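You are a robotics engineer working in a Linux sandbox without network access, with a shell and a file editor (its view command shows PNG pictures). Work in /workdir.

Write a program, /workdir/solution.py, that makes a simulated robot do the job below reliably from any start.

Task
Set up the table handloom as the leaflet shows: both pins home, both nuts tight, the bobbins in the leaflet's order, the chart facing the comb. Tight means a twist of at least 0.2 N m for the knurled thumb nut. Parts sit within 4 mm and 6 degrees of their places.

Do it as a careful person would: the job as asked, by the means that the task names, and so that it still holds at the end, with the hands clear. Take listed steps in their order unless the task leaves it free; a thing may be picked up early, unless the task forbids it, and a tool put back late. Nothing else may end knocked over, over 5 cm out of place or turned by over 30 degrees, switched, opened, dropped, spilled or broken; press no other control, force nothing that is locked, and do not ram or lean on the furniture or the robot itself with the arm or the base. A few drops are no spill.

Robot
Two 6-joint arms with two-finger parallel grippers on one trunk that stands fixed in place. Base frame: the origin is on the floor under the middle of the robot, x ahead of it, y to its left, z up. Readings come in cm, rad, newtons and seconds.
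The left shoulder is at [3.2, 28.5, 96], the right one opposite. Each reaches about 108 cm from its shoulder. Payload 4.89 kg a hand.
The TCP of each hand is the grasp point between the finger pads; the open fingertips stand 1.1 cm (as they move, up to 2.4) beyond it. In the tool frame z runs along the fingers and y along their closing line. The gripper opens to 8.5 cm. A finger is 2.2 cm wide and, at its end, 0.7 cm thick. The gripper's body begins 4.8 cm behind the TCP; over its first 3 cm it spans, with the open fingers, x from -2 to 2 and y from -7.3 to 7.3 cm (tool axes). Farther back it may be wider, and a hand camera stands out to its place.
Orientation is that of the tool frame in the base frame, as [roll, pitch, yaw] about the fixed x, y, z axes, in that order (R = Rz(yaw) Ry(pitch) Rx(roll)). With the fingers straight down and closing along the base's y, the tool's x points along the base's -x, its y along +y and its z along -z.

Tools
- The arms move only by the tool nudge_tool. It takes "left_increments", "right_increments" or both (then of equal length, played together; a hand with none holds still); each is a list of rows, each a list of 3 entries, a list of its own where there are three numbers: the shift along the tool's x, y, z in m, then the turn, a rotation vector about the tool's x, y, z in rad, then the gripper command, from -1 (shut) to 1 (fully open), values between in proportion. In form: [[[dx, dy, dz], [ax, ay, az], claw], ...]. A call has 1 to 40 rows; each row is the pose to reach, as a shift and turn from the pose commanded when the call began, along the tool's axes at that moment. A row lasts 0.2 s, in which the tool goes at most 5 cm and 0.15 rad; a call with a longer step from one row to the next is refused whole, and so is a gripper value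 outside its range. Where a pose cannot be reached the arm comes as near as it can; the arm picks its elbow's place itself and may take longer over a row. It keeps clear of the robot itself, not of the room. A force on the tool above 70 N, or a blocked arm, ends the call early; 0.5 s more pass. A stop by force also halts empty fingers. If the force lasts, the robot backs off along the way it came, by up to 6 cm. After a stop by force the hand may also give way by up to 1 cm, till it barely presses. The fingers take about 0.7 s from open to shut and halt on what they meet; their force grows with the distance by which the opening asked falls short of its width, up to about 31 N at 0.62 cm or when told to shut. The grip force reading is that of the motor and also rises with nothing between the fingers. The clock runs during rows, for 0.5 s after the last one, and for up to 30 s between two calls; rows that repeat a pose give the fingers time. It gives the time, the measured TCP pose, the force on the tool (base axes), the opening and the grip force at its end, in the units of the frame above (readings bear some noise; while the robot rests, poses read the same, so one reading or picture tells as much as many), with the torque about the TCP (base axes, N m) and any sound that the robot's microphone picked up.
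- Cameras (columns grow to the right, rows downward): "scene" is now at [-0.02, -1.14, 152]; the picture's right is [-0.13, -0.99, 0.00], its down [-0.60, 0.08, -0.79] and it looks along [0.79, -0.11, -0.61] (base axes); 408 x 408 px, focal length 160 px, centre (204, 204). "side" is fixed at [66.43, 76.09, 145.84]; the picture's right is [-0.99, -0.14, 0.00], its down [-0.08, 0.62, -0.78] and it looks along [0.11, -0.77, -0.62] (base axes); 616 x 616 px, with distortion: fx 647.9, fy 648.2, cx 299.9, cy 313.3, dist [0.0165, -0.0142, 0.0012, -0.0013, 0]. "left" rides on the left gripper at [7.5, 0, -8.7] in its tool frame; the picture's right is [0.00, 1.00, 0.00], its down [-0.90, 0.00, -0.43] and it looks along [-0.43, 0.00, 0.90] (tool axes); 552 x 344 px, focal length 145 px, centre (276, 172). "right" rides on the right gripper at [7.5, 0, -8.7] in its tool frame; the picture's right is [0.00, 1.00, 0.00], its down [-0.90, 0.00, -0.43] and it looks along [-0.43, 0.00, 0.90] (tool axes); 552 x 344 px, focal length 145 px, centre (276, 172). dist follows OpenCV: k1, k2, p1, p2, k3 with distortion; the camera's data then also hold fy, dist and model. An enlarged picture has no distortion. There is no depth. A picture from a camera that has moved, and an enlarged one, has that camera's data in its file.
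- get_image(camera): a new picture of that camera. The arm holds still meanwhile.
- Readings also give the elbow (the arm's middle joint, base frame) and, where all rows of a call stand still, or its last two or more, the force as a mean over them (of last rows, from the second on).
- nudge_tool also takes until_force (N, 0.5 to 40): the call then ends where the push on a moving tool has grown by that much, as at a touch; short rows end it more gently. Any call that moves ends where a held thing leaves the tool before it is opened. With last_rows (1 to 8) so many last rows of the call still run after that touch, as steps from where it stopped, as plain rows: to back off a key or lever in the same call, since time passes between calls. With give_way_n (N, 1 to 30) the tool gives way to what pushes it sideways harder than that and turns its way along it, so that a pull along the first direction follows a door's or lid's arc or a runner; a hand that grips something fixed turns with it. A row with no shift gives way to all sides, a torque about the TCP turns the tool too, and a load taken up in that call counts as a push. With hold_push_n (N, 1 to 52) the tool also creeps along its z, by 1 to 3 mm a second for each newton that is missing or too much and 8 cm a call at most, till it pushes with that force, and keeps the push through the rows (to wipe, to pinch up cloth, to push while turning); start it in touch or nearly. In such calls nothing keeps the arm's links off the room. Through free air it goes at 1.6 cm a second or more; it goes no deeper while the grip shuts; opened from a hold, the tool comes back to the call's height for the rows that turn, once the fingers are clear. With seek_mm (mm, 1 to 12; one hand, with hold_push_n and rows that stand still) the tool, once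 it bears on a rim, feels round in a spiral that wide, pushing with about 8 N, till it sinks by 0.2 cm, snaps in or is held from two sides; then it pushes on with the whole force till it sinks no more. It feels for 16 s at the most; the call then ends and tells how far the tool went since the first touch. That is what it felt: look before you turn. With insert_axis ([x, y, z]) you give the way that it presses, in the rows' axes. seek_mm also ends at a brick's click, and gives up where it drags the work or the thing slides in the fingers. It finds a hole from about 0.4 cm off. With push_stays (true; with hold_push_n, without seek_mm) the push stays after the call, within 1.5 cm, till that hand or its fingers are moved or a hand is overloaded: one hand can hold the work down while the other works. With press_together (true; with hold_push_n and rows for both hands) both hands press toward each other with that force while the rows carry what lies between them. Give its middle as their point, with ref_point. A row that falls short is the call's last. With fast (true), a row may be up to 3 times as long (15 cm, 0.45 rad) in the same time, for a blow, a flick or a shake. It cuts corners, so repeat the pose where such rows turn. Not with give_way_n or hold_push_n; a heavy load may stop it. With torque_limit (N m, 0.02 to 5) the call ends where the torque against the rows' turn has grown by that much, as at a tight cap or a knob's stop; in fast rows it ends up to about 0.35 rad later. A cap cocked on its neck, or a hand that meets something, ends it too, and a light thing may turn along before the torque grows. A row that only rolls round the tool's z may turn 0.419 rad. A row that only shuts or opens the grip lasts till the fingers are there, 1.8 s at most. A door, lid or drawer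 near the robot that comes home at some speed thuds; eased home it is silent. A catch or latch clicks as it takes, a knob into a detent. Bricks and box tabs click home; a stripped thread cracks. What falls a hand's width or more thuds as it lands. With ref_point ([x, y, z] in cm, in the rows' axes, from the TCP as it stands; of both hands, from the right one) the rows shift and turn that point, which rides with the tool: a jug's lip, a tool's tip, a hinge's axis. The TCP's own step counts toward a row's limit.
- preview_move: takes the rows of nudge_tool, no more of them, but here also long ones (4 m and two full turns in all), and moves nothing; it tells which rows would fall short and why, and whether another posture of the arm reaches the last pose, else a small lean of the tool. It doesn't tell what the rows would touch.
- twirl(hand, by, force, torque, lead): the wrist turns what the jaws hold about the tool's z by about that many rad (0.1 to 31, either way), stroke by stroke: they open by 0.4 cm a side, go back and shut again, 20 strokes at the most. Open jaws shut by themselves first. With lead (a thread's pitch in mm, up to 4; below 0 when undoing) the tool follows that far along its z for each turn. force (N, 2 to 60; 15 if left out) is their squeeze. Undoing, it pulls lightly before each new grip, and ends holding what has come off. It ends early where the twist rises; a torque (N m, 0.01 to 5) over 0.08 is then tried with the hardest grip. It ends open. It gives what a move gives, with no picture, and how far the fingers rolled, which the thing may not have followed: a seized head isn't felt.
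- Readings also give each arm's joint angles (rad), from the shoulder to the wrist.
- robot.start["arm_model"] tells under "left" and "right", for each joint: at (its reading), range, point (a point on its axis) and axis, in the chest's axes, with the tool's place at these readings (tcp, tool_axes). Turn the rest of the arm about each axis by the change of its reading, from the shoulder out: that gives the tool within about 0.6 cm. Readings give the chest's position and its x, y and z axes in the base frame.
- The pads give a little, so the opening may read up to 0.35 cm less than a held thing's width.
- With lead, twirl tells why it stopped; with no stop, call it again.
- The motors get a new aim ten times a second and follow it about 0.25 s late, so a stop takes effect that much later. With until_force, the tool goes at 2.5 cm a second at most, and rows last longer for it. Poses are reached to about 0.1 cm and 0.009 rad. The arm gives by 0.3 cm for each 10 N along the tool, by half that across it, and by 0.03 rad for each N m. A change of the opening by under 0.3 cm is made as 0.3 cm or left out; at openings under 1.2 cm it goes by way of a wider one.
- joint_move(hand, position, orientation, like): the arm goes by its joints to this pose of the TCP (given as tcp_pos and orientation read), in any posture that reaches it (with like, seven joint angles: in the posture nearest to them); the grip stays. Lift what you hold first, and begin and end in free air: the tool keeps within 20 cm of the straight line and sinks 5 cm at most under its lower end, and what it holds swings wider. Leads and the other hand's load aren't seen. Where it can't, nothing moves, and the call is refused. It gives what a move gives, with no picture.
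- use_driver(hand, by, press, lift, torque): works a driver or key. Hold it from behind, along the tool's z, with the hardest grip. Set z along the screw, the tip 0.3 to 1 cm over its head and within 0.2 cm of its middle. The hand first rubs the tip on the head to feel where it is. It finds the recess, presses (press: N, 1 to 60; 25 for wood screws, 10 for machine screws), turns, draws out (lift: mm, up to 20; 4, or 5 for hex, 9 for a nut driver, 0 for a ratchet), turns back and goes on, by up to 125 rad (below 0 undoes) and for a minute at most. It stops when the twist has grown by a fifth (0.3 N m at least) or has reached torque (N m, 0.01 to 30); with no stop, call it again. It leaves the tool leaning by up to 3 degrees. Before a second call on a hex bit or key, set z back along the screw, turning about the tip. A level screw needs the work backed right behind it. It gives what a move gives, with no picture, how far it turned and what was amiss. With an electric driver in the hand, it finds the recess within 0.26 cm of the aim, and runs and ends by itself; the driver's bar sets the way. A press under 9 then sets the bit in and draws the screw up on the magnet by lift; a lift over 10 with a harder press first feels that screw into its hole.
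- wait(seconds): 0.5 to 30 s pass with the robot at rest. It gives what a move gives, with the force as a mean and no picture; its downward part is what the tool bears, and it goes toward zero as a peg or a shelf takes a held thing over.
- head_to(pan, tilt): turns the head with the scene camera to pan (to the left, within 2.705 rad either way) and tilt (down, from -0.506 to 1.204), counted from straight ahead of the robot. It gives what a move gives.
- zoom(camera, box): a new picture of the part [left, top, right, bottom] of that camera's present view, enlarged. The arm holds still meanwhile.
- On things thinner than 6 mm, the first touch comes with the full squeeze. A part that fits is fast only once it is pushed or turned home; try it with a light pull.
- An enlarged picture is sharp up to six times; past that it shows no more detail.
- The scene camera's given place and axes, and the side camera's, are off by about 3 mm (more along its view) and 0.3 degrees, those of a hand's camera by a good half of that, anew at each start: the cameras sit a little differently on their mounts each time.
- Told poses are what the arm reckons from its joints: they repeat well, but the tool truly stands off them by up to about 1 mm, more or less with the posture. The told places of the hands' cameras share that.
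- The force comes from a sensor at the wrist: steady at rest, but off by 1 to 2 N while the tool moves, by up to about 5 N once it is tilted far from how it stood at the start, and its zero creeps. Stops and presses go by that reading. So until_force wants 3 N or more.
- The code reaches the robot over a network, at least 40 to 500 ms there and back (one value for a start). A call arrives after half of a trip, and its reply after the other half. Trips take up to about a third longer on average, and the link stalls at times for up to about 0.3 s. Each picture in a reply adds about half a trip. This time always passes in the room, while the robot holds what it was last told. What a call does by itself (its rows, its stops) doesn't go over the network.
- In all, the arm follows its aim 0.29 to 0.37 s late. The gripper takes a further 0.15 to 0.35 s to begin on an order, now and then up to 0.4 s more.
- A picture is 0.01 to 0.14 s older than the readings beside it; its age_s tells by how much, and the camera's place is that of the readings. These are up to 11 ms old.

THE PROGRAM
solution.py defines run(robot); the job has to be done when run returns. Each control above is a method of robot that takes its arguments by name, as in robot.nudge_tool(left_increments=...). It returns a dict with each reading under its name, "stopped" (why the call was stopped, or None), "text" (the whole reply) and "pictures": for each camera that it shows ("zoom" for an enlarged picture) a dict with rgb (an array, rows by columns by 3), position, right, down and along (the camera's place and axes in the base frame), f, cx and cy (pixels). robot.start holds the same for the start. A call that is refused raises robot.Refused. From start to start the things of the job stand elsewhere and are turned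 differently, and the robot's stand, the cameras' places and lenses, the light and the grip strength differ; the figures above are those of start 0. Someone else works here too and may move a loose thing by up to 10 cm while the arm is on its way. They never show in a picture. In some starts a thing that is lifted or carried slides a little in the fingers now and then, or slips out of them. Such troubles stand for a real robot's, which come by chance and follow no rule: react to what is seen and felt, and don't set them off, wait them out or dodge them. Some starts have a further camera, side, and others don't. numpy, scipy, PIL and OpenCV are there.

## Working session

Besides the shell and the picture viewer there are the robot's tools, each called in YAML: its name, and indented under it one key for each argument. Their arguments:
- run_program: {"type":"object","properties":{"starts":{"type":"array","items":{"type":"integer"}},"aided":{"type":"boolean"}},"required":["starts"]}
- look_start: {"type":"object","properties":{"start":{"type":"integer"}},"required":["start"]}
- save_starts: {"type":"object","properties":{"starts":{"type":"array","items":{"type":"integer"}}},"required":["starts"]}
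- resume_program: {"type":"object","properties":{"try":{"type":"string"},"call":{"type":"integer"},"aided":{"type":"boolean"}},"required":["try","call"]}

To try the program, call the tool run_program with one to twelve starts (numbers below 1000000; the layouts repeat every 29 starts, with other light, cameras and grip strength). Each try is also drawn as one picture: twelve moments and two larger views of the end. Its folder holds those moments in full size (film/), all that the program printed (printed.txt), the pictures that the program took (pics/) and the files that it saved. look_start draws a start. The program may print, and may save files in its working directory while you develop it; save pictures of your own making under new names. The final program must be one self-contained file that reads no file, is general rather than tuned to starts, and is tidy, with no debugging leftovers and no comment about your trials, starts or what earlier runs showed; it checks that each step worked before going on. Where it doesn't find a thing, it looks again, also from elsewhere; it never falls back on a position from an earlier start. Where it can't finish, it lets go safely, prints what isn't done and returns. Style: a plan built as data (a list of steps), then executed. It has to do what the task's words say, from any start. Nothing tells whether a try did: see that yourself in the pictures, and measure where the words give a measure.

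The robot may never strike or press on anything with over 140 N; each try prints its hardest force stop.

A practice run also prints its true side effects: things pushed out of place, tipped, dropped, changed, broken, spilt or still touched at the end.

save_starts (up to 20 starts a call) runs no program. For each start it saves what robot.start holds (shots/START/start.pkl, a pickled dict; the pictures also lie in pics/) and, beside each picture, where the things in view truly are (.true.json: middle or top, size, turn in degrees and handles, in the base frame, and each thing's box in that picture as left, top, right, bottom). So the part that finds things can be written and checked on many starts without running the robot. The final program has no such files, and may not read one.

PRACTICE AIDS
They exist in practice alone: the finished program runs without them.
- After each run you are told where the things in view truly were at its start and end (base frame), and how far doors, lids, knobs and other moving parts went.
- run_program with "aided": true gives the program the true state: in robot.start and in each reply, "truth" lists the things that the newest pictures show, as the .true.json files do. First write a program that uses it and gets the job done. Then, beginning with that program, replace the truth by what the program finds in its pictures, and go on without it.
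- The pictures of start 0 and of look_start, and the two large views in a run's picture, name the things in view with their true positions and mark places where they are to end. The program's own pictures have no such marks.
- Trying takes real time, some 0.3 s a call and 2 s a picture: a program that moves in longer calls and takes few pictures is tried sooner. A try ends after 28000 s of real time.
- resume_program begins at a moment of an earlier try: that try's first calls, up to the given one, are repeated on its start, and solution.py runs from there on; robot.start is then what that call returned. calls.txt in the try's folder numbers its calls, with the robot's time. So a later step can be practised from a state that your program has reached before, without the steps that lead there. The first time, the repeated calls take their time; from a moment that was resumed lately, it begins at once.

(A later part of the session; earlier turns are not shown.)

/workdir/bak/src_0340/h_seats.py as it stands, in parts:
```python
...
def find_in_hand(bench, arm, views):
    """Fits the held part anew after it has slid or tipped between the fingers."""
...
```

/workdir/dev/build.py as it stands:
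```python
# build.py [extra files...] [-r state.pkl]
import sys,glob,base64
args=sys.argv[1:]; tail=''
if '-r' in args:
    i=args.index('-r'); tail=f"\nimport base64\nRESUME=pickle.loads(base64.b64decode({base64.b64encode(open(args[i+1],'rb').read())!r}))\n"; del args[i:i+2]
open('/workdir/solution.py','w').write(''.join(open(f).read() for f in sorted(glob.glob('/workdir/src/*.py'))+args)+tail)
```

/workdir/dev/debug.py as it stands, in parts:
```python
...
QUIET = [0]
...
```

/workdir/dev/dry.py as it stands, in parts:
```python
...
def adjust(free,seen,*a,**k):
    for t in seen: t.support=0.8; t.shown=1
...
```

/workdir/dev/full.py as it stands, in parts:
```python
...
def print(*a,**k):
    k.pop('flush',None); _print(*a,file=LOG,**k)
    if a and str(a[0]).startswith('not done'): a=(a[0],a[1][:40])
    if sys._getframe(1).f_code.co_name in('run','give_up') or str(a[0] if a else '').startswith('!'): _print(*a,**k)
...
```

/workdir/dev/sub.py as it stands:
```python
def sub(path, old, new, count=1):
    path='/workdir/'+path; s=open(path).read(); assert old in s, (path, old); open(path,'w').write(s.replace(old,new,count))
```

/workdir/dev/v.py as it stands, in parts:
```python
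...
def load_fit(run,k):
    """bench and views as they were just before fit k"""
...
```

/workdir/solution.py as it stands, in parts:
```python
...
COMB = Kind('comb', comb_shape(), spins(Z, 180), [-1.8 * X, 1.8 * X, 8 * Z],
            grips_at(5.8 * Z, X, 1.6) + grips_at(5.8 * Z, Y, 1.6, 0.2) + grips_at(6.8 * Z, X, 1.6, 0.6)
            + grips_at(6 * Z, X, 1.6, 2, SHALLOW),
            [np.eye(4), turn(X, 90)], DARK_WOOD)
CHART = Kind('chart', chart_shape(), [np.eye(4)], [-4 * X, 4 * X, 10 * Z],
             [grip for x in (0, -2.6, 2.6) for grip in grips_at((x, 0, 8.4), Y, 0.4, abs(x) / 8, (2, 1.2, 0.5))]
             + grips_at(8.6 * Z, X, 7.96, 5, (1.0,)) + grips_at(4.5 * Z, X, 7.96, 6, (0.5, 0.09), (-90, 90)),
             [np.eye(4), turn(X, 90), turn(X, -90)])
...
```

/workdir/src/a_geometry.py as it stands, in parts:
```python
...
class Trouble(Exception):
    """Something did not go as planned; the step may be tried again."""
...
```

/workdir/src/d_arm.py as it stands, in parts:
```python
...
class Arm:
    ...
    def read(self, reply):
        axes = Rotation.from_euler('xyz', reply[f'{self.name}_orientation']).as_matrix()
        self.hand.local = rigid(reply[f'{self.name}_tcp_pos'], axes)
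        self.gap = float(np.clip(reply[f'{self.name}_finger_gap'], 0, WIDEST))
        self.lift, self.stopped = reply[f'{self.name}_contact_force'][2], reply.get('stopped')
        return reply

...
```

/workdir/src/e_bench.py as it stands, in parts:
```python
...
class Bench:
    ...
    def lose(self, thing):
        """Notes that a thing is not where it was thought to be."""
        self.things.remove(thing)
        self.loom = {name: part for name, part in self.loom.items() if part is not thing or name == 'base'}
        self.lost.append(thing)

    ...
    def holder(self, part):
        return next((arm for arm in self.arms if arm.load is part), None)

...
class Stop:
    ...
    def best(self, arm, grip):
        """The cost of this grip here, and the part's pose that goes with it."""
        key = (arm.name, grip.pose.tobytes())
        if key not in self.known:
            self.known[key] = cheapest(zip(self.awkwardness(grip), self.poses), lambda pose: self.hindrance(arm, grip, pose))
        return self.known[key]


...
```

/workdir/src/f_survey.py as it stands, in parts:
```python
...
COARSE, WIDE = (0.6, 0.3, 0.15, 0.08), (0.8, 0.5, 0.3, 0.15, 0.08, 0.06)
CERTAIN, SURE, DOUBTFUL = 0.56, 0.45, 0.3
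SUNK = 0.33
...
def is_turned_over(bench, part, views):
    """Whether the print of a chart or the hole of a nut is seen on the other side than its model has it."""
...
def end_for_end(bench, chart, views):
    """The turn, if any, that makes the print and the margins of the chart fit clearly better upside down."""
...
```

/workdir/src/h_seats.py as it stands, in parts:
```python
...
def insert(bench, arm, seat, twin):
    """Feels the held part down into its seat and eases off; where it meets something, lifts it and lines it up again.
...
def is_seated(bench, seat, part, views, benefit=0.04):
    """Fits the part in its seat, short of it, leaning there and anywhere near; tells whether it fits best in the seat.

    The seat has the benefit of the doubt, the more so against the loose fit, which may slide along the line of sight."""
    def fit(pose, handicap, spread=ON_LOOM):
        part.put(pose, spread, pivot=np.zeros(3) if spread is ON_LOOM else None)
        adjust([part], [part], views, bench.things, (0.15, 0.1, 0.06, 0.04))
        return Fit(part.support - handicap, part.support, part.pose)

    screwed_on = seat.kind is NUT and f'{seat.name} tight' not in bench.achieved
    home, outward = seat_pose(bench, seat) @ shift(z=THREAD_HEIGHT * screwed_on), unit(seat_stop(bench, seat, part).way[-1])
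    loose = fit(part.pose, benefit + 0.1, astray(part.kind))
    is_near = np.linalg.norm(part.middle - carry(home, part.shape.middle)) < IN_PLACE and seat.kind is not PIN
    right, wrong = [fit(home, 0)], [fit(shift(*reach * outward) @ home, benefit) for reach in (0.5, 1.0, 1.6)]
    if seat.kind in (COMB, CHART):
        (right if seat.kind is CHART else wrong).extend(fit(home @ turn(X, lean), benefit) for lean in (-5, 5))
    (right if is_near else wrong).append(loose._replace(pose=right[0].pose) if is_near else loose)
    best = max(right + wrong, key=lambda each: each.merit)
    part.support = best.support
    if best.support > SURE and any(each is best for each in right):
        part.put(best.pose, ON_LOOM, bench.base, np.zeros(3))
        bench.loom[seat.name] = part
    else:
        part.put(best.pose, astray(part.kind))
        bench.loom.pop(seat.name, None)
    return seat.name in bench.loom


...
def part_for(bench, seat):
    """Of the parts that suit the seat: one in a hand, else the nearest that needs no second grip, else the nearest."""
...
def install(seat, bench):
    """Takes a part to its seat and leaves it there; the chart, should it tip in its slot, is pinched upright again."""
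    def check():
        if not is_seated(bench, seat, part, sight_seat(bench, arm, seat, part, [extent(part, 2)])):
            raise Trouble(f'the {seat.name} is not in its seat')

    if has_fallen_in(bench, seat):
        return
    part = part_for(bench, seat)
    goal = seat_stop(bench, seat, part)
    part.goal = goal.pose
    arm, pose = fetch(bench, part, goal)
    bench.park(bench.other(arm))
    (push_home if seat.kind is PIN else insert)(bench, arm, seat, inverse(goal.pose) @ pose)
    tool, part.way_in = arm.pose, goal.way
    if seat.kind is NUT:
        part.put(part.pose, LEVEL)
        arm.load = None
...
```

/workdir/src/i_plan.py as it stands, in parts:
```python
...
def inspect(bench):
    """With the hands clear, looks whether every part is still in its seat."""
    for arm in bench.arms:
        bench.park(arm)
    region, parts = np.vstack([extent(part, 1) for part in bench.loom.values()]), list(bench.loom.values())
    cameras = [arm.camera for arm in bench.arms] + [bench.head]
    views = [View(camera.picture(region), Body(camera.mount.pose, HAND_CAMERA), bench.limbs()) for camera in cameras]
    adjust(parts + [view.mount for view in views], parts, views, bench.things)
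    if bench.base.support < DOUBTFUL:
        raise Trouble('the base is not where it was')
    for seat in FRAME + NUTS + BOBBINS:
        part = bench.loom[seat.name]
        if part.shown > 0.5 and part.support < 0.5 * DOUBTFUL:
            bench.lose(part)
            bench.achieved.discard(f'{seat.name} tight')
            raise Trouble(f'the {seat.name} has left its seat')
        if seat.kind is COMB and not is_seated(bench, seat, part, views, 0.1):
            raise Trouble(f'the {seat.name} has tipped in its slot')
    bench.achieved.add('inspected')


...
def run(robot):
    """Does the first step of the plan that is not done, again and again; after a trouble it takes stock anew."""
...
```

```bash
cd /workdir && cat > /tmp/e.py <<'E'
import sys; sys.path.insert(0,'dev')
from sub import sub
sub('src/i_plan.py','''        if part.shown > 0.5 and part.support < 0.5 * DOUBTFUL:
            bench.lose(part)
            bench.achieved.discard(f'{seat.name} tight')
            raise Trouble(f'the {seat.name} has left its seat')
        if seat.kind is COMB and not is_seated(bench, seat, part, views, 0.1):
            raise Trouble(f'the {seat.name} has tipped in its slot')
''','''        is_suspect = seat.kind is COMB or part.shown > 0.5 and part.support < FAIR
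        if is_suspect and not is_seated(bench, seat, part, views, 0.1):
            raise Trouble(f'the {seat.name} no longer sits as it should')
''')
sub('src/f_survey.py','CERTAIN, SURE, DOUBTFUL = 0.56, 0.45, 0.3','CERTAIN, SURE, FAIR, DOUBTFUL = 0.56, 0.45, 0.4, 0.3')
sub('src/h_seats.py','''    part.support = best.support
    if best.support > SURE and any(''','''    part.support, part.elusive = best.support, best.support < SURE
    if not part.elusive and any(''')
sub('src/h_seats.py','''    part = part_for(bench, seat)
    goal =''','''    bench.achieved.discard(f'{seat.name} tight')
    part = part_for(bench, seat)
    goal =''')
E
python3 /tmp/e.py
cat > dev/c2.py <<'E'
# chart end-for-end scores on stored near views and line-ups
exec(open('/workdir/dev/v.py').read())
import warnings; warnings.simplefilter('ignore'); QUIET[0]=1
from multiprocessing import Pool
def job(run):
    L=open(f'/workdir/runs/{run}/log.txt').read().split('\n'); out=run[-3:]; n=0
    for i,l in enumerate(L):
        if l.startswith('  fit') and 'chart' in l and 'bobbin' not in l and ('line_up' in L[i-1] or 'close_in' in L[i-1]) and n<9:
            n+=1; k=int(l.split()[0][3:])
            try: b,views,free,seen=load_fit(run,k)
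            except Exception as e: continue
            adjust(free+[v.mount for v in views if v.free],seen,views,b.things); c=next(t for t in free if t.kind is CHART)
            if 'line_up' in L[i-1]: find_in_hand(b,b.holder(c),views)
            S=[]; global adjust2; old=globals()['adjust']
            def spy(f,*a,**kw): r=old(f,*a,**kw); S.append(f[0].support); return r
            globals()['adjust']=spy; over=is_turned_over(b,c,views); r=end_for_end(b,c,views); globals()['adjust']=old
            if max(S)>0 or over: out+=f' | {k}{L[i-1][3]} '+' '.join(f'{s*100:.0f}' for s in S)+(' FLIP' if r is not None else '')+(' OVER' if over else '')
    return out
with Pool(2) as p:
    for o in p.imap(job,[r for r in sorted(os.listdir('/workdir/runs')) if r[:3] in('028','031','032')]): print(o,flush=True)
E
OMP_NUM_THREADS=1 timeout 550 python3 dev/c2.py 2>&1 | tail -40
```

```text
317 | 30l 82 62 72
318 | 30l 84 58 66
319 | 29l 87 59 73
320 | 31l 82 56 67
321 | 32l 84 56 66
322 | 30l 85 67 62
323 | 32l 82 60 67
324 | 31l 75 52 66
325 | 29l 83 57 71
326 | 29l 79 54 65
340 | 32l 83 60 70 | 33l 85 60 70 | 34l 72 54 67 | 36l 82 61 72 | 37l 80 60 70 | 38l 84 62 73 | 39l 70 60 66 | 41l 85 62 70
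342
400 | 33l 84 58 66
401 | 29l 80 54 67
402 | 31l 80 55 65
403 | 31l 80 59 65
404 | 33l 79 56 67
405 | 29l 86 59 68
406 | 30l 78 50 65
407 | 31l 81 57 65
408 | 31l 72 54 58
409 | 29l 84 65 63
410 | 31l 84 62 68
411 | 31l 84 60 68
412 | 32l 87 61 73
413 | 33l 75 57 71 | 35l 76 55 73 | 36l 72 55 69 | 37l 64 52 66 | 38l 76 54 72 | 39l 76 55 72 | 40l 75 57 72
414 | 30l 83 59 64
415 | 34c 53 44 50 | 35c 48 41 38 | 36c 59 75 47 FLIP | 38l 58 48 63 FLIP
416 | 31l 86 61 70
417 | 29l 79 59 64
418 | 33l 86 62 71
419 | 32l 79 52 69
420 | 31l 85 59 70
421 | 32l 79 52 62
```

```bash
cd /workdir && sed -i "s/^SALT,COUNT,ONLY=.*/SALT,COUNT,ONLY=1,3,('nut','chart','comb','upright','rail')/" dev/drop.py && python3 dev/build.py dev/debug.py dev/full.py dev/drop.py && python3 -c "import ast;ast.parse(open('solution.py').read())"
```

```text
(no output)
```

run_program:
  starts: [422,423,424,425,426,427,428,429,430,431]

```text
start 422: the program ran to its end; ended at 571 s after 338 calls; force stops 0; side effects: none; picture: runs/033_start422/film.png
truly, at the start (base frame, cm): loom base middle [86.7, -8.9, 76.6], turned -94.0 degrees; locking pin middle [68.0, 30.0, 75.4], turned 0.0 degrees; loom upright middle [90.5, 19.0, 85.7], turned -90.0 degrees; locking pin middle [68.0, 16.5, 75.4], turned 0.0 degrees; loom upright middle [90.5, 32.0, 85.7], turned -90.0 degrees; warp beam middle [78.1, -35.7, 76.7], turned 1.0 degrees; warp beam middle [78.2, -40.7, 76.7], turned 1.0 degrees; head rail middle [78.0, -29.7, 77.4], turned 1.0 degrees; heddle rod middle [78.3, -49.2, 76.1], turned 1.0 degrees; red wool bobbin middle [74.3, 21.3, 76.4], turned -90.0 degrees; blue wool bobbin middle [74.3, 16.9, 76.4], turned -90.0 degrees; yellow wool bobbin middle [74.3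, 30.1, 76.4], turned -90.0 degrees; cream wool bobbin middle [74.3, 34.5, 76.4], turned -90.0 degrees; green wool bobbin middle [74.3, 12.5, 76.4], turned -90.0 degrees; black wool bobbin middle [74.3, 25.7, 76.4], turned -90.0 degrees; carpet chart middle [82.0, 29.5, 79.6], turned -90.0 degrees
truly, at the end (base frame, cm): loom base middle [82.2, -6.9, 76.6], turned -85.0 degrees; locking pin middle [82.1, -17.4, 77.3], turned -86.0 degrees; loom upright middle [81.3, 3.5, 86.9], turned -85.0 degrees; locking pin middle [80.4, 3.4, 77.3], turned -85.0 degrees; loom upright middle [83.0, -17.4, 86.9], turned -85.0 degrees; warp beam middle [78.1, -35.7, 76.7], turned 1.0 degrees; warp beam middle [78.2, -40.7, 76.7], turned 1.0 degrees; head rail middle [78.0, -29.7, 77.4], turned 1.0 degrees; heddle rod middle [78.3, -49.2, 76.1], turned 1.0 degrees; red wool bobbin middle [74.3, 21.3, 76.4], turned -90.0 degrees; blue wool bobbin middle [74.3, 16.9, 76.4], turned -90.0 degrees; yellow wool bobbin middle [74.3, 30.1, 76.4], turned -90.0 degrees; cream wool bobbin middle [74.3, 34.5, 76.4], turned -90.0 degrees; green wool bobbin middle [74.3, 12.5, 76.4], turned -90.0 degrees; black wool bobbin middle [74.3, 25.7, 76.4], turned -90.0 degrees; carpet chart middle [82.0, 29.5, 79.6], turned -90.0 degrees
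! drops {'head rail': (2, 0.16), 'comb': (2, 0.39), 'chart': (2, 0.69)}
! drop comb [78.36 13.13 87.92]
[call 139-152 t222] put the comb in place: the comb slipped out of the fingers
! lost comb 0.76/6.2 at [78.36 13.13 87.95]
[call 180-180 t255] put the comb in place: no grip gets at the comb
! lost comb 0.40/6.7 at [115.08  57.01  74.93]
[call 208-208 t309] put the comb in place: no grip gets at the comb
! lost comb 0.41/6.7 at [117.87  56.84  75.16]
[call 236-236 t364] put the comb in place: no grip gets at the comb
! lost comb 0.44/6.6 at [117.46  56.89  75.23]
[call 280-280 t440] put the comb in place: the comb is nowhere to be seen
[call 308-308 t492] put the comb in place: no grip gets at the comb
! lost comb 0.40/6.6 at [114.4   56.83  75.18]
not done: put the comb in place; put the chart in 
end call 338 t570.7 cpu336

start 423: the program ran to its end; ended at 413 s after 328 calls; force stops 0; side effects: none; picture: runs/033_start423/film.png
truly, at the start (base frame, cm): loom base middle [77.1, -11.0, 76.6], turned -90.0 degrees; locking pin middle [68.0, 25.0, 75.4], turned 0.0 degrees; loom upright middle [90.5, 14.0, 85.7], turned -90.0 degrees; locking pin middle [68.0, 11.5, 75.4], turned 0.0 degrees; loom upright middle [90.5, 27.0, 85.7], turned -90.0 degrees; warp beam middle [77.5, -38.5, 76.7], turned -2.0 degrees; warp beam middle [77.4, -43.5, 76.7], turned -2.0 degrees; head rail middle [73.5, -29.5, 77.4], turned -2.0 degrees; heddle rod middle [77.1, -60.1, 74.9], turned 175.0 degrees; red wool bobbin middle [74.3, 16.3, 76.4], turned -90.0 degrees; blue wool bobbin middle [74.3, 11.9, 76.4], turned -90.0 degrees; yellow wool bobbin middle [74.3, 25.1, 76.4], turned -90.0 degrees; cream wool bobbin middle [74.3, 29.5, 76.4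], turned -90.0 degrees; green wool bobbin middle [74.3, 7.5, 76.4], turned -90.0 degrees; black wool bobbin middle [74.3, 20.7, 76.4], turned -90.0 degrees; carpet chart middle [82.0, 24.5, 79.6], turned -90.0 degrees
truly, at the end (base frame, cm): loom base middle [77.3, -11.1, 76.6], turned -90.0 degrees; locking pin middle [76.5, -0.6, 77.3], turned -90.0 degrees; loom upright middle [77.4, -0.6, 86.9], turned -91.0 degrees; locking pin middle [76.3, -21.5, 77.3], turned -90.0 degrees; loom upright middle [77.2, -21.6, 86.9], turned -91.0 degrees; warp beam middle [77.5, -38.5, 76.7], turned -2.0 degrees; warp beam middle [77.4, -43.5, 76.7], turned -2.0 degrees; head rail middle [73.5, -29.5, 77.4], turned -2.0 degrees; heddle rod middle [77.1, -60.1, 74.9], turned 175.0 degrees; red wool bobbin middle [74.3, 16.3, 76.4], turned -90.0 degrees; blue wool bobbin middle [74.3, 11.9, 76.4], turned -90.0 degrees; yellow wool bobbin middle [74.3, 25.1, 76.4], turned -90.0 degrees; cream wool bobbin middle [74.3, 29.5, 76.4], turned -90.0 degrees; green wool bobbin middle [74.3, 7.5, 76.4], turned -90.0 degrees; black wool bobbin middle [74.3, 20.7, 76.4], turned -90.0 degrees; carpet chart middle [82.0, 24.5, 79.6], turned -90.0 degrees
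d_for_end
    adjust([copy], [copy], views, others)
    ~~~~~~^^^^^^^^^^^^^^^^^^^^^^^^^^^^^^^
  File "solution.py", line 2210, in adjust
    return _adjust2(free, seen, views, others, *a, **k)
  File "solution.py", line 2131, in adjust
    ims = [overlay(v, r) for v in views[:6]]; h = max(i.shape[0] for i in ims)
                                                  ~~~^^^^^^^^^^^^^^^^^^^^^^^^^
ValueError: max() iterable argument is empty
put the chart in place: max() iterable argument is empty
! lost chart 0.72/6.8 at [82.08 24.53 79.59]
Traceback (most recent call last):
  File "solution.py", line 2270, in act
    try: step.act(bench)
         ~~~~~~~~^^^^^^^
  File "solution.py", line 1913, in install
    arm, pose = fetch(bench, part, goal)
                ~~~~~^^^^^^^^^^^^^^^^^^^
  File "solution.py", line 1728, in fetch
    hold = take_up(bench, part, goal)
  File "solution.py", line 1611, in take_up
    pick(bench, *hold, source)
    ~~~~^^^^^^^^^^^^^^^^^^^^^^
  File "solution.py", line 2242, in pick
    try: _pick(bench,arm,grip,source)
         ~~~~~^^^^^^^^^^^^^^^^^^^^^^^
  File "solution.py", line 1539, in pick
    take_over(arm, part, close_in(bench, arm, grip, source))
                         ~~~~~~~~^^^^^^^^^^^^^^^^^^^^^^^^^^
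  File "solution.py", line 2237, in g
    print(f' > {name} t{NOW[0]}',*[x.name for x in a if isinstance(x,(Arm,Body,Seat))]); return f(*a,**k)
                                                                                                ~^^^^^^^^
  File "solution.py", line 1494, in close_in
    if turn_right_way(bench, part, views):
       ~~~~~~~~~~~~~~^^^^^^^^^^^^^^^^^^^^
  File "solution.py", line 1350, in turn_right_way
    if part.kind is CHART and (flip := end_for_end(bench, part, views)) is not None:
                                       ~~~~~~~~~~~^^^^^^^^^^^^^^^^^^^^
  File "solution.py", line 1335, in end_for_end
    adjust([copy], [copy], views, others)
    ~~~~~~^^^^^^^^^^^^^^^^^^^^^^^^^^^^^^^
  File "solution.py", line 2210, in adjust
    return _adjust2(free, seen, views, others, *a, **k)
  File "solution.py", line 2131, in adjust
    ims = [overlay(v, r) for v in views[:6]]; h = max(i.shape[0] for i in ims)
                                                  ~~~^^^^^^^^^^^^^^^^^^^^^^^^^
ValueError: max() iterable argument is empty
put the chart in place: max() iterable argument is empty
! lost chart 0.70/6.9 at [82.05 24.51 79.62]
not done: put the chart in place; put the lower be
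end call 328 t412.9 cpu82

start 424: the program ran to its end; ended at 983 s after 528 calls; force stops 0; side effects: none; picture: runs/033_start424/film.png
truly, at the start (base frame, cm): loom base middle [79.0, -2.2, 76.6], turned -80.0 degrees; locking pin middle [63.3, 35.5, 75.4], turned -3.0 degrees; loom upright middle [85.3, 23.5, 85.7], turned -93.0 degrees; locking pin middle [62.7, 22.0, 75.4], turned -3.0 degrees; loom upright middle [85.8, 36.5, 85.7], turned -93.0 degrees; warp beam middle [74.5, -29.0, 76.7], turned 0.0 degrees; warp beam middle [74.5, -34.0, 76.7], turned 0.0 degrees; head rail middle [80.5, -22.1, 77.4], turned -5.0 degrees; heddle rod middle [74.5, -42.5, 76.1], turned 0.0 degrees; red wool bobbin middle [69.2, 26.5, 76.4], turned -93.0 degrees; blue wool bobbin middle [69.0, 22.2, 76.4], turned -93.0 degrees; yellow wool bobbin middle [69.6, 35.3, 76.4], turned -93.0 degrees; cream wool bobbin middle [69.8, 39.7, 76.4], turned -93.0 degrees; green wool bobbin middle [68.8, 17.8, 76.4], turned -93.0 degrees; black wool bobbin middle [69.4, 30.9, 76.4], turned -93.0 degrees; carpet chart middle [77.2, 34.4, 79.6], turned -93.0 degrees
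truly, at the end (base frame, cm): loom base middle [79.2, -2.2, 76.6], turned -80.0 degrees; locking pin middle [76.5, 8.0, 77.3], turned -80.0 degrees; loom upright middle [81.0, -12.5, 86.9], turned -80.0 degrees; locking pin middle [80.0, -12.6, 77.3], turned -80.0 degrees; loom upright middle [77.4, 8.1, 86.9], turned -80.0 degrees; warp beam middle [74.5, -29.0, 76.7], turned 0.0 degrees; warp beam middle [74.5, -34.0, 76.7], turned 0.0 degrees; head rail middle [80.5, -22.1, 77.4], turned -5.0 degrees; heddle rod middle [74.5, -42.5, 76.1], turned 0.0 degrees; red wool bobbin middle [69.2, 26.5, 76.4], turned -93.0 degrees; blue wool bobbin middle [69.0, 22.2, 76.4], turned -93.0 degrees; yellow wool bobbin middle [69.6, 35.3, 76.4], turned -93.0 degrees; cream wool bobbin middle [69.8, 39.7, 76.4], turned -93.0 degrees; green wool bobbin middle [68.8, 17.8, 76.4], turned -93.0 degrees; black wool bobbin middle [69.4, 30.9, 76.4], turned -93.0 degrees; carpet chart middle [77.2, 34.4, 79.6], turned -93.0 degrees
! drops {'chart': (1, 0.08), 'left upright': (2, 0.78), 'left nut': (2, 0.28)}
! drop upright [79.09 11.58 92.83]
[call 23-38 t63] put the left upright in place: the upright slipped out of the fingers
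! lost upright 0.71/7.1 at [79.1  11.59 92.88]
! lost comb 0.28/6.5 at [76.73 20.93 78.74]
! lost nut 0.24/8.3 at [82.5  17.47 75.63]
! lost nut 0.30/8.2 at [83.13 30.26 75.57]
[call 134-144 t298] put the left pin in place: the fingers missed the pin
! lost pin 0.10/6.3 at [62.89 21.65 75.4 ]
[call 262-262 t498] put the comb in place: the comb is nowhere to be seen
[call 306-306 t565] put the comb in place: the comb is nowhere to be seen
[call 350-350 t644] put the comb in place: the comb is nowhere to be seen
[call 394-394 t721] put the comb in place: the comb is nowhere to be seen
[call 438-438 t799] put the comb in place: the comb is nowhere to be seen
[call 482-482 t877] put the comb in place: the comb is nowhere to be seen
not done: put the comb in place; put the chart in 
end call 528 t982.9 cpu671

start 425: the program ran to its end; ended at 1116 s after 471 calls; force stops 0; side effects: none; picture: runs/033_start425/film.png
truly, at the start (base frame, cm): loom base middle [85.3, -1.6, 76.6], turned -90.0 degrees; locking pin middle [74.3, 34.9, 75.4], turned -3.0 degrees; loom upright middle [96.3, 22.9, 85.7], turned -93.0 degrees; locking pin middle [73.7, 21.4, 75.4], turned -3.0 degrees; loom upright middle [96.9, 35.8, 85.7], turned -93.0 degrees; warp beam middle [85.6, -27.7, 76.7], turned -1.0 degrees; warp beam middle [85.5, -32.7, 76.7], turned -1.0 degrees; head rail middle [85.7, -21.7, 77.4], turned -1.0 degrees; heddle rod middle [82.1, -48.1, 74.9], turned -177.0 degrees; red wool bobbin middle [80.2, 25.9, 76.4], turned -93.0 degrees; blue wool bobbin middle [80.0, 21.5, 76.4], turned -93.0 degrees; yellow wool bobbin middle [80.6, 34.7, 76.4], turned -93.0 degrees; cream wool bobbin middle [80.8, 39.1, 76.4], turned -93.0 degrees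; green wool bobbin middle [79.8, 17.1, 76.4], turned -93.0 degrees; black wool bobbin middle [80.4, 30.3, 76.4], turned -93.0 degrees; carpet chart middle [88.3, 33.7, 79.6], turned -93.0 degrees
truly, at the end (base frame, cm): loom base middle [83.4, -0.9, 76.6], turned -89.0 degrees; locking pin middle [74.3, 34.9, 75.4], turned -3.0 degrees; loom upright middle [76.7, 12.3, 77.8], turned -81.0 degrees; locking pin middle [72.8, 21.6, 75.3], turned 10.0 degrees; loom upright middle [83.3, 9.6, 86.9], turned -89.0 degrees; warp beam middle [85.6, -27.7, 76.7], turned -1.0 degrees; warp beam middle [85.5, -32.7, 76.7], turned -1.0 degrees; head rail middle [85.7, -21.7, 77.4], turned -1.0 degrees; heddle rod middle [82.1, -48.1, 74.9], turned -177.0 degrees; red wool bobbin middle [80.2, 25.9, 76.4], turned -93.0 degrees; blue wool bobbin middle [80.1, 21.5, 76.4], turned -92.0 degrees; yellow wool bobbin middle [80.6, 34.7, 76.4], turned -93.0 degrees; cream wool bobbin middle [80.8, 39.1, 76.4], turned -93.0 degrees; green wool bobbin middle [77.1, 21.3, 75.7], turned -142.0 degrees; black wool bobbin middle [80.4, 30.3, 76.4], turned -93.0 degrees; carpet chart middle [88.3, 33.7, 79.6], turned -93.0 degrees
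! drops {'left nut': (1, 0.17), 'head rail': (2, 0.07), 'comb': (2, 0.52)}
[call 39-52 t106] put the left upright in place: the upright slipped out of the fingers
! lost upright 0.56/7.1 at [88.08 11.68 97.19]
! lost bobbin 0.15/7.9 at [79.59 16.7  76.39]
[call 133-133 t288] put the right upright in place: the right upright is nowhere to be seen
[call 189-189 t387] put the right upright in place: the right upright is nowhere to be seen
[call 245-245 t524] put the right upright in place: the right upright is nowhere to be seen
[call 301-301 t660] put the right upright in place: the right upright is nowhere to be seen
[call 357-357 t796] put the right upright in place: the right upright is nowhere to be seen
[call 413-413 t933] put the right upright in place: the right upright is nowhere to be seen
not done: put the right upright in place; put the 
end call 471 t1115.8 cpu848

start 426: the program ran to its end; ended at 408 s after 276 calls; force stops 0; side effects: none; picture: runs/033_start426/film.png
truly, at the start (base frame, cm): loom base middle [75.5, -2.0, 76.6], turned -90.0 degrees; locking pin middle [63.5, 34.3, 75.4], turned -1.0 degrees; loom upright middle [85.8, 22.9, 85.7], turned -91.0 degrees; locking pin middle [63.3, 20.8, 75.4], turned -1.0 degrees; loom upright middle [86.1, 35.9, 85.7], turned -91.0 degrees; warp beam middle [74.5, -29.0, 76.7], turned 0.0 degrees; warp beam middle [74.5, -34.0, 76.7], turned 0.0 degrees; head rail middle [73.8, -21.6, 77.4], turned 165.0 degrees; heddle rod middle [75.0, -47.1, 74.9], turned 1.0 degrees; red wool bobbin middle [69.7, 25.5, 76.4], turned -91.0 degrees; blue wool bobbin middle [69.6, 21.1, 76.4], turned -91.0 degrees; yellow wool bobbin middle [69.8, 34.3, 76.4], turned -91.0 degrees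; cream wool bobbin middle [69.9, 38.7, 76.4], turned -91.0 degrees; green wool bobbin middle [69.5, 16.7, 76.4], turned -91.0 degrees; black wool bobbin middle [69.7, 29.9, 76.4], turned -91.0 degrees; carpet chart middle [77.5, 33.5, 79.6], turned -91.0 degrees
truly, at the end (base frame, cm): loom base middle [75.7, -2.0, 76.6], turned -90.0 degrees; locking pin middle [74.7, -12.5, 77.3], turned -91.0 degrees; loom upright middle [75.8, 8.4, 86.9], turned -90.0 degrees; locking pin middle [74.9, 8.5, 77.3], turned -90.0 degrees; loom upright middle [75.6, -12.5, 86.9], turned -91.0 degrees; warp beam middle [74.5, -29.0, 76.7], turned 0.0 degrees; warp beam middle [74.5, -34.0, 76.7], turned 0.0 degrees; head rail middle [73.8, -21.6, 77.4], turned 165.0 degrees; heddle rod middle [75.0, -47.1, 74.9], turned 1.0 degrees; red wool bobbin middle [69.7, 25.5, 76.4], turned -91.0 degrees; blue wool bobbin middle [69.6, 21.1, 76.4], turned -91.0 degrees; yellow wool bobbin middle [69.8, 34.3, 76.4], turned -91.0 degrees; cream wool bobbin middle [69.9, 38.7, 76.4], turned -91.0 degrees; green wool bobbin middle [69.5, 16.7, 76.4], turned -91.0 degrees; black wool bobbin middle [69.7, 29.9, 76.4], turned -91.0 degrees; carpet chart middle [77.5, 33.5, 79.6], turned -91.0 degrees
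_for_end
    adjust([copy], [copy], views, others)
    ~~~~~~^^^^^^^^^^^^^^^^^^^^^^^^^^^^^^^
  File "solution.py", line 2210, in adjust
    return _adjust2(free, seen, views, others, *a, **k)
  File "solution.py", line 2131, in adjust
    ims = [overlay(v, r) for v in views[:6]]; h = max(i.shape[0] for i in ims)
                                                  ~~~^^^^^^^^^^^^^^^^^^^^^^^^^
ValueError: max() iterable argument is empty
put the chart in place: max() iterable argument is empty
! lost chart 0.74/6.0 at [77.55 33.57 79.65]
Traceback (most recent call last):
  File "solution.py", line 2270, in act
    try: step.act(bench)
         ~~~~~~~~^^^^^^^
  File "solution.py", line 1913, in install
    arm, pose = fetch(bench, part, goal)
                ~~~~~^^^^^^^^^^^^^^^^^^^
  File "solution.py", line 1728, in fetch
    hold = take_up(bench, part, goal)
  File "solution.py", line 1611, in take_up
    pick(bench, *hold, source)
    ~~~~^^^^^^^^^^^^^^^^^^^^^^
  File "solution.py", line 2242, in pick
    try: _pick(bench,arm,grip,source)
         ~~~~~^^^^^^^^^^^^^^^^^^^^^^^
  File "solution.py", line 1539, in pick
    take_over(arm, part, close_in(bench, arm, grip, source))
                         ~~~~~~~~^^^^^^^^^^^^^^^^^^^^^^^^^^
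  File "solution.py", line 2237, in g
    print(f' > {name} t{NOW[0]}',*[x.name for x in a if isinstance(x,(Arm,Body,Seat))]); return f(*a,**k)
                                                                                                ~^^^^^^^^
  File "solution.py", line 1494, in close_in
    if turn_right_way(bench, part, views):
       ~~~~~~~~~~~~~~^^^^^^^^^^^^^^^^^^^^
  File "solution.py", line 1350, in turn_right_way
    if part.kind is CHART and (flip := end_for_end(bench, part, views)) is not None:
                                       ~~~~~~~~~~~^^^^^^^^^^^^^^^^^^^^
  File "solution.py", line 1335, in end_for_end
    adjust([copy], [copy], views, others)
    ~~~~~~^^^^^^^^^^^^^^^^^^^^^^^^^^^^^^^
  File "solution.py", line 2210, in adjust
    return _adjust2(free, seen, views, others, *a, **k)
  File "solution.py", line 2131, in adjust
    ims = [overlay(v, r) for v in views[:6]]; h = max(i.shape[0] for i in ims)
                                                  ~~~^^^^^^^^^^^^^^^^^^^^^^^^^
ValueError: max() iterable argument is empty
put the chart in place: max() iterable argument is empty
! lost chart 0.67/6.0 at [77.48 33.54 79.71]
not done: put the chart in place; put the lower be
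end call 276 t407.5 cpu125

start 427: the program ran to its end; ended at 1650 s after 705 calls; force stops 0; side effects: none; picture: runs/033_start427/film.png
truly, at the start (base frame, cm): loom base middle [88.7, -12.5, 76.6], turned -92.0 degrees; locking pin middle [68.7, 25.1, 75.4], turned -2.0 degrees; loom upright middle [90.9, 13.4, 85.7], turned -92.0 degrees; locking pin middle [68.3, 11.6, 75.4], turned -2.0 degrees; loom upright middle [91.3, 26.4, 85.7], turned -92.0 degrees; warp beam middle [80.6, -39.4, 76.7], turned -1.0 degrees; warp beam middle [80.5, -44.4, 76.7], turned -1.0 degrees; head rail middle [80.7, -33.4, 77.4], turned -1.0 degrees; heddle rod middle [78.7, -54.6, 76.1], turned -4.0 degrees; red wool bobbin middle [74.8, 16.2, 76.4], turned -92.0 degrees; blue wool bobbin middle [74.6, 11.8, 76.4], turned -92.0 degrees; yellow wool bobbin middle [75.0, 25.0, 76.4], turned -92.0 degrees; cream wool bobbin middle [75.2, 29.4, 76.4], turned -92.0 degrees; green wool bobbin middle [74.5, 7.4, 76.4], turned -92.0 degrees; black wool bobbin middle [74.9, 20.6, 76.4], turned -92.0 degrees; carpet chart middle [82.7, 24.1, 79.6], turned -92.0 degrees
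truly, at the end (base frame, cm): loom base middle [82.7, -13.6, 76.6], turned -81.0 degrees; locking pin middle [83.4, -24.0, 77.3], turned -82.0 degrees; loom upright middle [80.9, -3.2, 86.9], turned -81.0 degrees; locking pin middle [80.0, -3.3, 77.3], turned -80.0 degrees; loom upright middle [84.4, -23.9, 86.9], turned -81.0 degrees; warp beam middle [80.6, -13.8, 82.5], turned -80.0 degrees; warp beam middle [80.6, -13.7, 92.9], turned -80.0 degrees; head rail middle [82.7, -13.6, 97.6], turned -80.0 degrees; heddle rod middle [80.6, -13.8, 87.9], turned -80.0 degrees; red wool bobbin middle [81.4, -6.2, 98.8], turned -170.0 degrees; blue wool bobbin middle [82.4, -12.1, 98.8], turned 163.0 degrees; yellow wool bobbin middle [82.9, -15.0, 98.8], turned -161.0 degrees; cream wool bobbin middle [81.8, -9.2, 98.8], turned -158.0 degrees; green wool bobbin middle [83.4, -17.9, 98.8], turned -179.0 degrees; black wool bobbin middle [83.9, -20.9, 98.8], turned -140.0 degrees; carpet chart middle [88.3, -12.6, 80.8], turned -81.0 degrees
s, others)
    ~~~~~~^^^^^^^^^^^^^^^^^^^^^^^^^^^^^^^
  File "solution.py", line 2210, in adjust
    return _adjust2(free, seen, views, others, *a, **k)
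  File "solution.py", line 2131, in adjust
    ims = [overlay(v, r) for v in views[:6]]; h = max(i.shape[0] for i in ims)
                                                  ~~~^^^^^^^^^^^^^^^^^^^^^^^^^
ValueError: max() iterable argument is empty
put the chart in place: max() iterable argument is empty
! lost chart 0.77/6.8 at [82.8  24.22 79.64]
Traceback (most recent call last):
  File "solution.py", line 2270, in act
    try: step.act(bench)
         ~~~~~~~~^^^^^^^
  File "solution.py", line 1913, in install
    arm, pose = fetch(bench, part, goal)
                ~~~~~^^^^^^^^^^^^^^^^^^^
  File "solution.py", line 1728, in fetch
    hold = take_up(bench, part, goal)
  File "solution.py", line 1611, in take_up
    pick(bench, *hold, source)
    ~~~~^^^^^^^^^^^^^^^^^^^^^^
  File "solution.py", line 2242, in pick
    try: _pick(bench,arm,grip,source)
         ~~~~~^^^^^^^^^^^^^^^^^^^^^^^
  File "solution.py", line 1539, in pick
    take_over(arm, part, close_in(bench, arm, grip, source))
                         ~~~~~~~~^^^^^^^^^^^^^^^^^^^^^^^^^^
  File "solution.py", line 2237, in g
    print(f' > {name} t{NOW[0]}',*[x.name for x in a if isinstance(x,(Arm,Body,Seat))]); return f(*a,**k)
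                                                                                                ~^^^^^^^^
  File "solution.py", line 1494, in close_in
    if turn_right_way(bench, part, views):
       ~~~~~~~~~~~~~~^^^^^^^^^^^^^^^^^^^^
  File "solution.py", line 1350, in turn_right_way
    if part.kind is CHART and (flip := end_for_end(bench, part, views)) is not None:
                                       ~~~~~~~~~~~^^^^^^^^^^^^^^^^^^^^
  File "solution.py", line 1335, in end_for_end
    adjust([copy], [copy], views, others)
    ~~~~~~^^^^^^^^^^^^^^^^^^^^^^^^^^^^^^^
  File "solution.py", line 2210, in adjust
    return _adjust2(free, seen, views, others, *a, **k)
  File "solution.py", line 2131, in adjust
    ims = [overlay(v, r) for v in views[:6]]; h = max(i.shape[0] for i in ims)
                                                  ~~~^^^^^^^^^^^^^^^^^^^^^^^^^
ValueError: max() iterable argument is empty
put the chart in place: max() iterable argument is empty
! lost chart 0.75/6.8 at [82.79 24.22 79.64]
! drop head rail [ 80.82 -33.36  77.77]
! drop nut [88.74 20.01 75.78]
the loom is set up
end call 705 t1649.4 cpu151

start 428: the program ran to its end; ended at 424 s after 309 calls; force stops 0; side effects: none; picture: runs/033_start428/film.png
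truly, at the start (base frame, cm): loom base middle [79.3, -1.5, 76.6], turned -84.0 degrees; locking pin middle [68.2, 34.6, 75.4], turned 0.0 degrees; loom upright middle [90.7, 23.6, 85.7], turned -90.0 degrees; locking pin middle [68.2, 21.1, 75.4], turned 0.0 degrees; loom upright middle [90.7, 36.6, 85.7], turned -90.0 degrees; warp beam middle [79.1, -27.9, 76.7], turned -2.0 degrees; warp beam middle [78.9, -32.9, 76.7], turned -2.0 degrees; head rail middle [79.3, -22.0, 77.4], turned -2.0 degrees; heddle rod middle [78.5, -41.4, 76.1], turned -2.0 degrees; red wool bobbin middle [74.5, 25.9, 76.4], turned -90.0 degrees; blue wool bobbin middle [74.5, 21.5, 76.4], turned -90.0 degrees; yellow wool bobbin middle [74.5, 34.7, 76.4], turned -90.0 degrees; cream wool bobbin middle [74.5, 39.1, 76.4], turned -90.0 degrees; green wool bobbin middle [74.5, 17.1, 76.4], turned -90.0 degrees; black wool bobbin middle [74.5, 30.3, 76.4], turned -90.0 degrees; carpet chart middle [82.2, 34.1, 79.6], turned -90.0 degrees
truly, at the end (base frame, cm): loom base middle [79.3, -1.5, 76.6], turned -84.0 degrees; locking pin middle [79.4, -12.1, 77.3], turned -84.0 degrees; loom upright middle [78.2, 8.9, 86.9], turned -85.0 degrees; locking pin middle [77.3, 8.9, 77.3], turned -84.0 degrees; loom upright middle [80.4, -11.9, 86.9], turned -84.0 degrees; warp beam middle [79.1, -27.9, 76.7], turned -2.0 degrees; warp beam middle [78.9, -32.9, 76.7], turned -2.0 degrees; head rail middle [79.3, -22.0, 77.4], turned -2.0 degrees; heddle rod middle [78.5, -41.4, 76.1], turned -2.0 degrees; red wool bobbin middle [74.5, 25.9, 76.4], turned -90.0 degrees; blue wool bobbin middle [76.1, 24.2, 75.7], turned -34.0 degrees; yellow wool bobbin middle [74.5, 34.7, 76.4], turned -90.0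 degrees; cream wool bobbin middle [74.5, 39.1, 76.4], turned -90.0 degrees; green wool bobbin middle [73.6, 19.9, 75.7], turned -161.0 degrees; black wool bobbin middle [74.5, 30.3, 76.4], turned -90.0 degrees; carpet chart middle [82.2, 34.1, 79.6], turned -90.0 degrees
d_for_end
    adjust([copy], [copy], views, others)
    ~~~~~~^^^^^^^^^^^^^^^^^^^^^^^^^^^^^^^
  File "solution.py", line 2210, in adjust
    return _adjust2(free, seen, views, others, *a, **k)
  File "solution.py", line 2131, in adjust
    ims = [overlay(v, r) for v in views[:6]]; h = max(i.shape[0] for i in ims)
                                                  ~~~^^^^^^^^^^^^^^^^^^^^^^^^^
ValueError: max() iterable argument is empty
put the chart in place: max() iterable argument is empty
! lost chart 0.70/6.1 at [82.14 34.08 79.62]
Traceback (most recent call last):
  File "solution.py", line 2270, in act
    try: step.act(bench)
         ~~~~~~~~^^^^^^^
  File "solution.py", line 1913, in install
    arm, pose = fetch(bench, part, goal)
                ~~~~~^^^^^^^^^^^^^^^^^^^
  File "solution.py", line 1728, in fetch
    hold = take_up(bench, part, goal)
  File "solution.py", line 1611, in take_up
    pick(bench, *hold, source)
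    ~~~~^^^^^^^^^^^^^^^^^^^^^^
  File "solution.py", line 2242, in pick
    try: _pick(bench,arm,grip,source)
         ~~~~~^^^^^^^^^^^^^^^^^^^^^^^
  File "solution.py", line 1539, in pick
    take_over(arm, part, close_in(bench, arm, grip, source))
                         ~~~~~~~~^^^^^^^^^^^^^^^^^^^^^^^^^^
  File "solution.py", line 2237, in g
    print(f' > {name} t{NOW[0]}',*[x.name for x in a if isinstance(x,(Arm,Body,Seat))]); return f(*a,**k)
                                                                                                ~^^^^^^^^
  File "solution.py", line 1494, in close_in
    if turn_right_way(bench, part, views):
       ~~~~~~~~~~~~~~^^^^^^^^^^^^^^^^^^^^
  File "solution.py", line 1350, in turn_right_way
    if part.kind is CHART and (flip := end_for_end(bench, part, views)) is not None:
                                       ~~~~~~~~~~~^^^^^^^^^^^^^^^^^^^^
  File "solution.py", line 1335, in end_for_end
    adjust([copy], [copy], views, others)
    ~~~~~~^^^^^^^^^^^^^^^^^^^^^^^^^^^^^^^
  File "solution.py", line 2210, in adjust
    return _adjust2(free, seen, views, others, *a, **k)
  File "solution.py", line 2131, in adjust
    ims = [overlay(v, r) for v in views[:6]]; h = max(i.shape[0] for i in ims)
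                                                  ~~~^^^^^^^^^^^^^^^^^^^^^^^^^
ValueError: max() iterable argument is empty
put the chart in place: max() iterable argument is empty
! lost chart 0.70/6.1 at [82.15 34.09 79.64]
not done: put the chart in place; put the lower be
end call 309 t424.0 cpu87

start 429: the program ran to its end; ended at 597 s after 322 calls; force stops 0; side effects: none; picture: runs/033_start429/film.png
truly, at the start (base frame, cm): loom base middle [88.9, -12.6, 76.6], turned -87.0 degrees; locking pin middle [69.3, 24.8, 75.4], turned 0.0 degrees; loom upright middle [91.8, 13.7, 85.7], turned -90.0 degrees; locking pin middle [69.3, 11.3, 75.4], turned 0.0 degrees; loom upright middle [91.8, 26.7, 85.7], turned -90.0 degrees; warp beam middle [79.7, -40.0, 76.7], turned -4.0 degrees; warp beam middle [79.4, -45.0, 76.7], turned -4.0 degrees; head rail middle [79.8, -32.0, 77.4], turned -9.0 degrees; heddle rod middle [78.7, -53.5, 76.1], turned -4.0 degrees; red wool bobbin middle [75.6, 16.0, 76.4], turned -90.0 degrees; blue wool bobbin middle [75.6, 11.6, 76.4], turned -90.0 degrees; yellow wool bobbin middle [75.6, 24.8, 76.4], turned -90.0 degrees; cream wool bobbin middle [75.6, 29.2, 76.4], turned -90.0 degrees; green wool bobbin middle [75.6, 7.2, 76.4], turned -90.0 degrees; black wool bobbin middle [75.6, 20.4, 76.4], turned -90.0 degrees; carpet chart middle [83.3, 24.2, 79.6], turned -90.0 degrees
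truly, at the end (base frame, cm): loom base middle [83.8, -14.1, 76.6], turned -76.0 degrees; locking pin middle [85.5, -24.5, 77.3], turned -76.0 degrees; loom upright middle [81.3, -3.9, 86.9], turned -76.0 degrees; locking pin middle [80.4, -4.2, 77.3], turned -75.0 degrees; loom upright middle [86.4, -24.3, 86.9], turned -76.0 degrees; warp beam middle [79.7, -40.0, 76.7], turned -4.0 degrees; warp beam middle [79.4, -45.0, 76.7], turned -4.0 degrees; head rail middle [79.8, -32.0, 77.4], turned -9.0 degrees; heddle rod middle [78.7, -53.5, 76.1], turned -4.0 degrees; red wool bobbin middle [75.6, 16.0, 76.4], turned -90.0 degrees; blue wool bobbin middle [75.6, 11.6, 76.4], turned -90.0 degrees; yellow wool bobbin middle [75.6, 24.8, 76.4], turned -90.0 degrees; cream wool bobbin middle [75.6, 29.2, 76.4], turned -90.0 degrees; green wool bobbin middle [75.6, 7.2, 76.4], turned -90.0 degrees; black wool bobbin middle [75.6, 20.4, 76.4], turned -90.0 degrees; carpet chart middle [83.3, 24.2, 79.6], turned -90.0 degrees
d_for_end
    adjust([copy], [copy], views, others)
    ~~~~~~^^^^^^^^^^^^^^^^^^^^^^^^^^^^^^^
  File "solution.py", line 2210, in adjust
    return _adjust2(free, seen, views, others, *a, **k)
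  File "solution.py", line 2131, in adjust
    ims = [overlay(v, r) for v in views[:6]]; h = max(i.shape[0] for i in ims)
                                                  ~~~^^^^^^^^^^^^^^^^^^^^^^^^^
ValueError: max() iterable argument is empty
put the chart in place: max() iterable argument is empty
! lost chart 0.77/6.9 at [83.34 24.28 79.61]
Traceback (most recent call last):
  File "solution.py", line 2270, in act
    try: step.act(bench)
         ~~~~~~~~^^^^^^^
  File "solution.py", line 1913, in install
    arm, pose = fetch(bench, part, goal)
                ~~~~~^^^^^^^^^^^^^^^^^^^
  File "solution.py", line 1728, in fetch
    hold = take_up(bench, part, goal)
  File "solution.py", line 1611, in take_up
    pick(bench, *hold, source)
    ~~~~^^^^^^^^^^^^^^^^^^^^^^
  File "solution.py", line 2242, in pick
    try: _pick(bench,arm,grip,source)
         ~~~~~^^^^^^^^^^^^^^^^^^^^^^^
  File "solution.py", line 1539, in pick
    take_over(arm, part, close_in(bench, arm, grip, source))
                         ~~~~~~~~^^^^^^^^^^^^^^^^^^^^^^^^^^
  File "solution.py", line 2237, in g
    print(f' > {name} t{NOW[0]}',*[x.name for x in a if isinstance(x,(Arm,Body,Seat))]); return f(*a,**k)
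                                                                                                ~^^^^^^^^
  File "solution.py", line 1494, in close_in
    if turn_right_way(bench, part, views):
       ~~~~~~~~~~~~~~^^^^^^^^^^^^^^^^^^^^
  File "solution.py", line 1350, in turn_right_way
    if part.kind is CHART and (flip := end_for_end(bench, part, views)) is not None:
                                       ~~~~~~~~~~~^^^^^^^^^^^^^^^^^^^^
  File "solution.py", line 1335, in end_for_end
    adjust([copy], [copy], views, others)
    ~~~~~~^^^^^^^^^^^^^^^^^^^^^^^^^^^^^^^
  File "solution.py", line 2210, in adjust
    return _adjust2(free, seen, views, others, *a, **k)
  File "solution.py", line 2131, in adjust
    ims = [overlay(v, r) for v in views[:6]]; h = max(i.shape[0] for i in ims)
                                                  ~~~^^^^^^^^^^^^^^^^^^^^^^^^^
ValueError: max() iterable argument is empty
put the chart in place: max() iterable argument is empty
! lost chart 0.79/6.9 at [83.36 24.28 79.59]
not done: put the chart in place; put the lower be
end call 322 t596.9 cpu81

start 430: the program ran to its end; ended at 509 s after 301 calls; force stops 0; side effects: none; picture: runs/033_start430/film.png
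truly, at the start (base frame, cm): loom base middle [74.4, 2.2, 76.6], turned -92.0 degrees; locking pin middle [61.4, 38.9, 75.4], turned 4.0 degrees; loom upright middle [84.6, 29.4, 85.7], turned -86.0 degrees; locking pin middle [62.3, 25.4, 75.4], turned 4.0 degrees; loom upright middle [83.7, 42.4, 85.7], turned -86.0 degrees; warp beam middle [75.3, -24.5, 76.7], turned -2.0 degrees; warp beam middle [75.1, -29.5, 76.7], turned -2.0 degrees; head rail middle [75.5, -18.5, 77.4], turned -2.0 degrees; heddle rod middle [80.9, -44.7, 74.9], turned 4.0 degrees; red wool bobbin middle [68.3, 30.6, 76.4], turned -86.0 degrees; blue wool bobbin middle [68.5, 26.2, 76.4], turned -86.0 degrees; yellow wool bobbin middle [67.7, 39.4, 76.4], turned -86.0 degrees; cream wool bobbin middle [67.4, 43.8, 76.4], turned -86.0 degrees; green wool bobbin middle [68.8, 21.8, 76.4], turned -86.0 degrees; black wool bobbin middle [68.0, 35.0, 76.4], turned -86.0 degrees; carpet chart middle [75.4, 39.3, 79.6], turned -86.0 degrees
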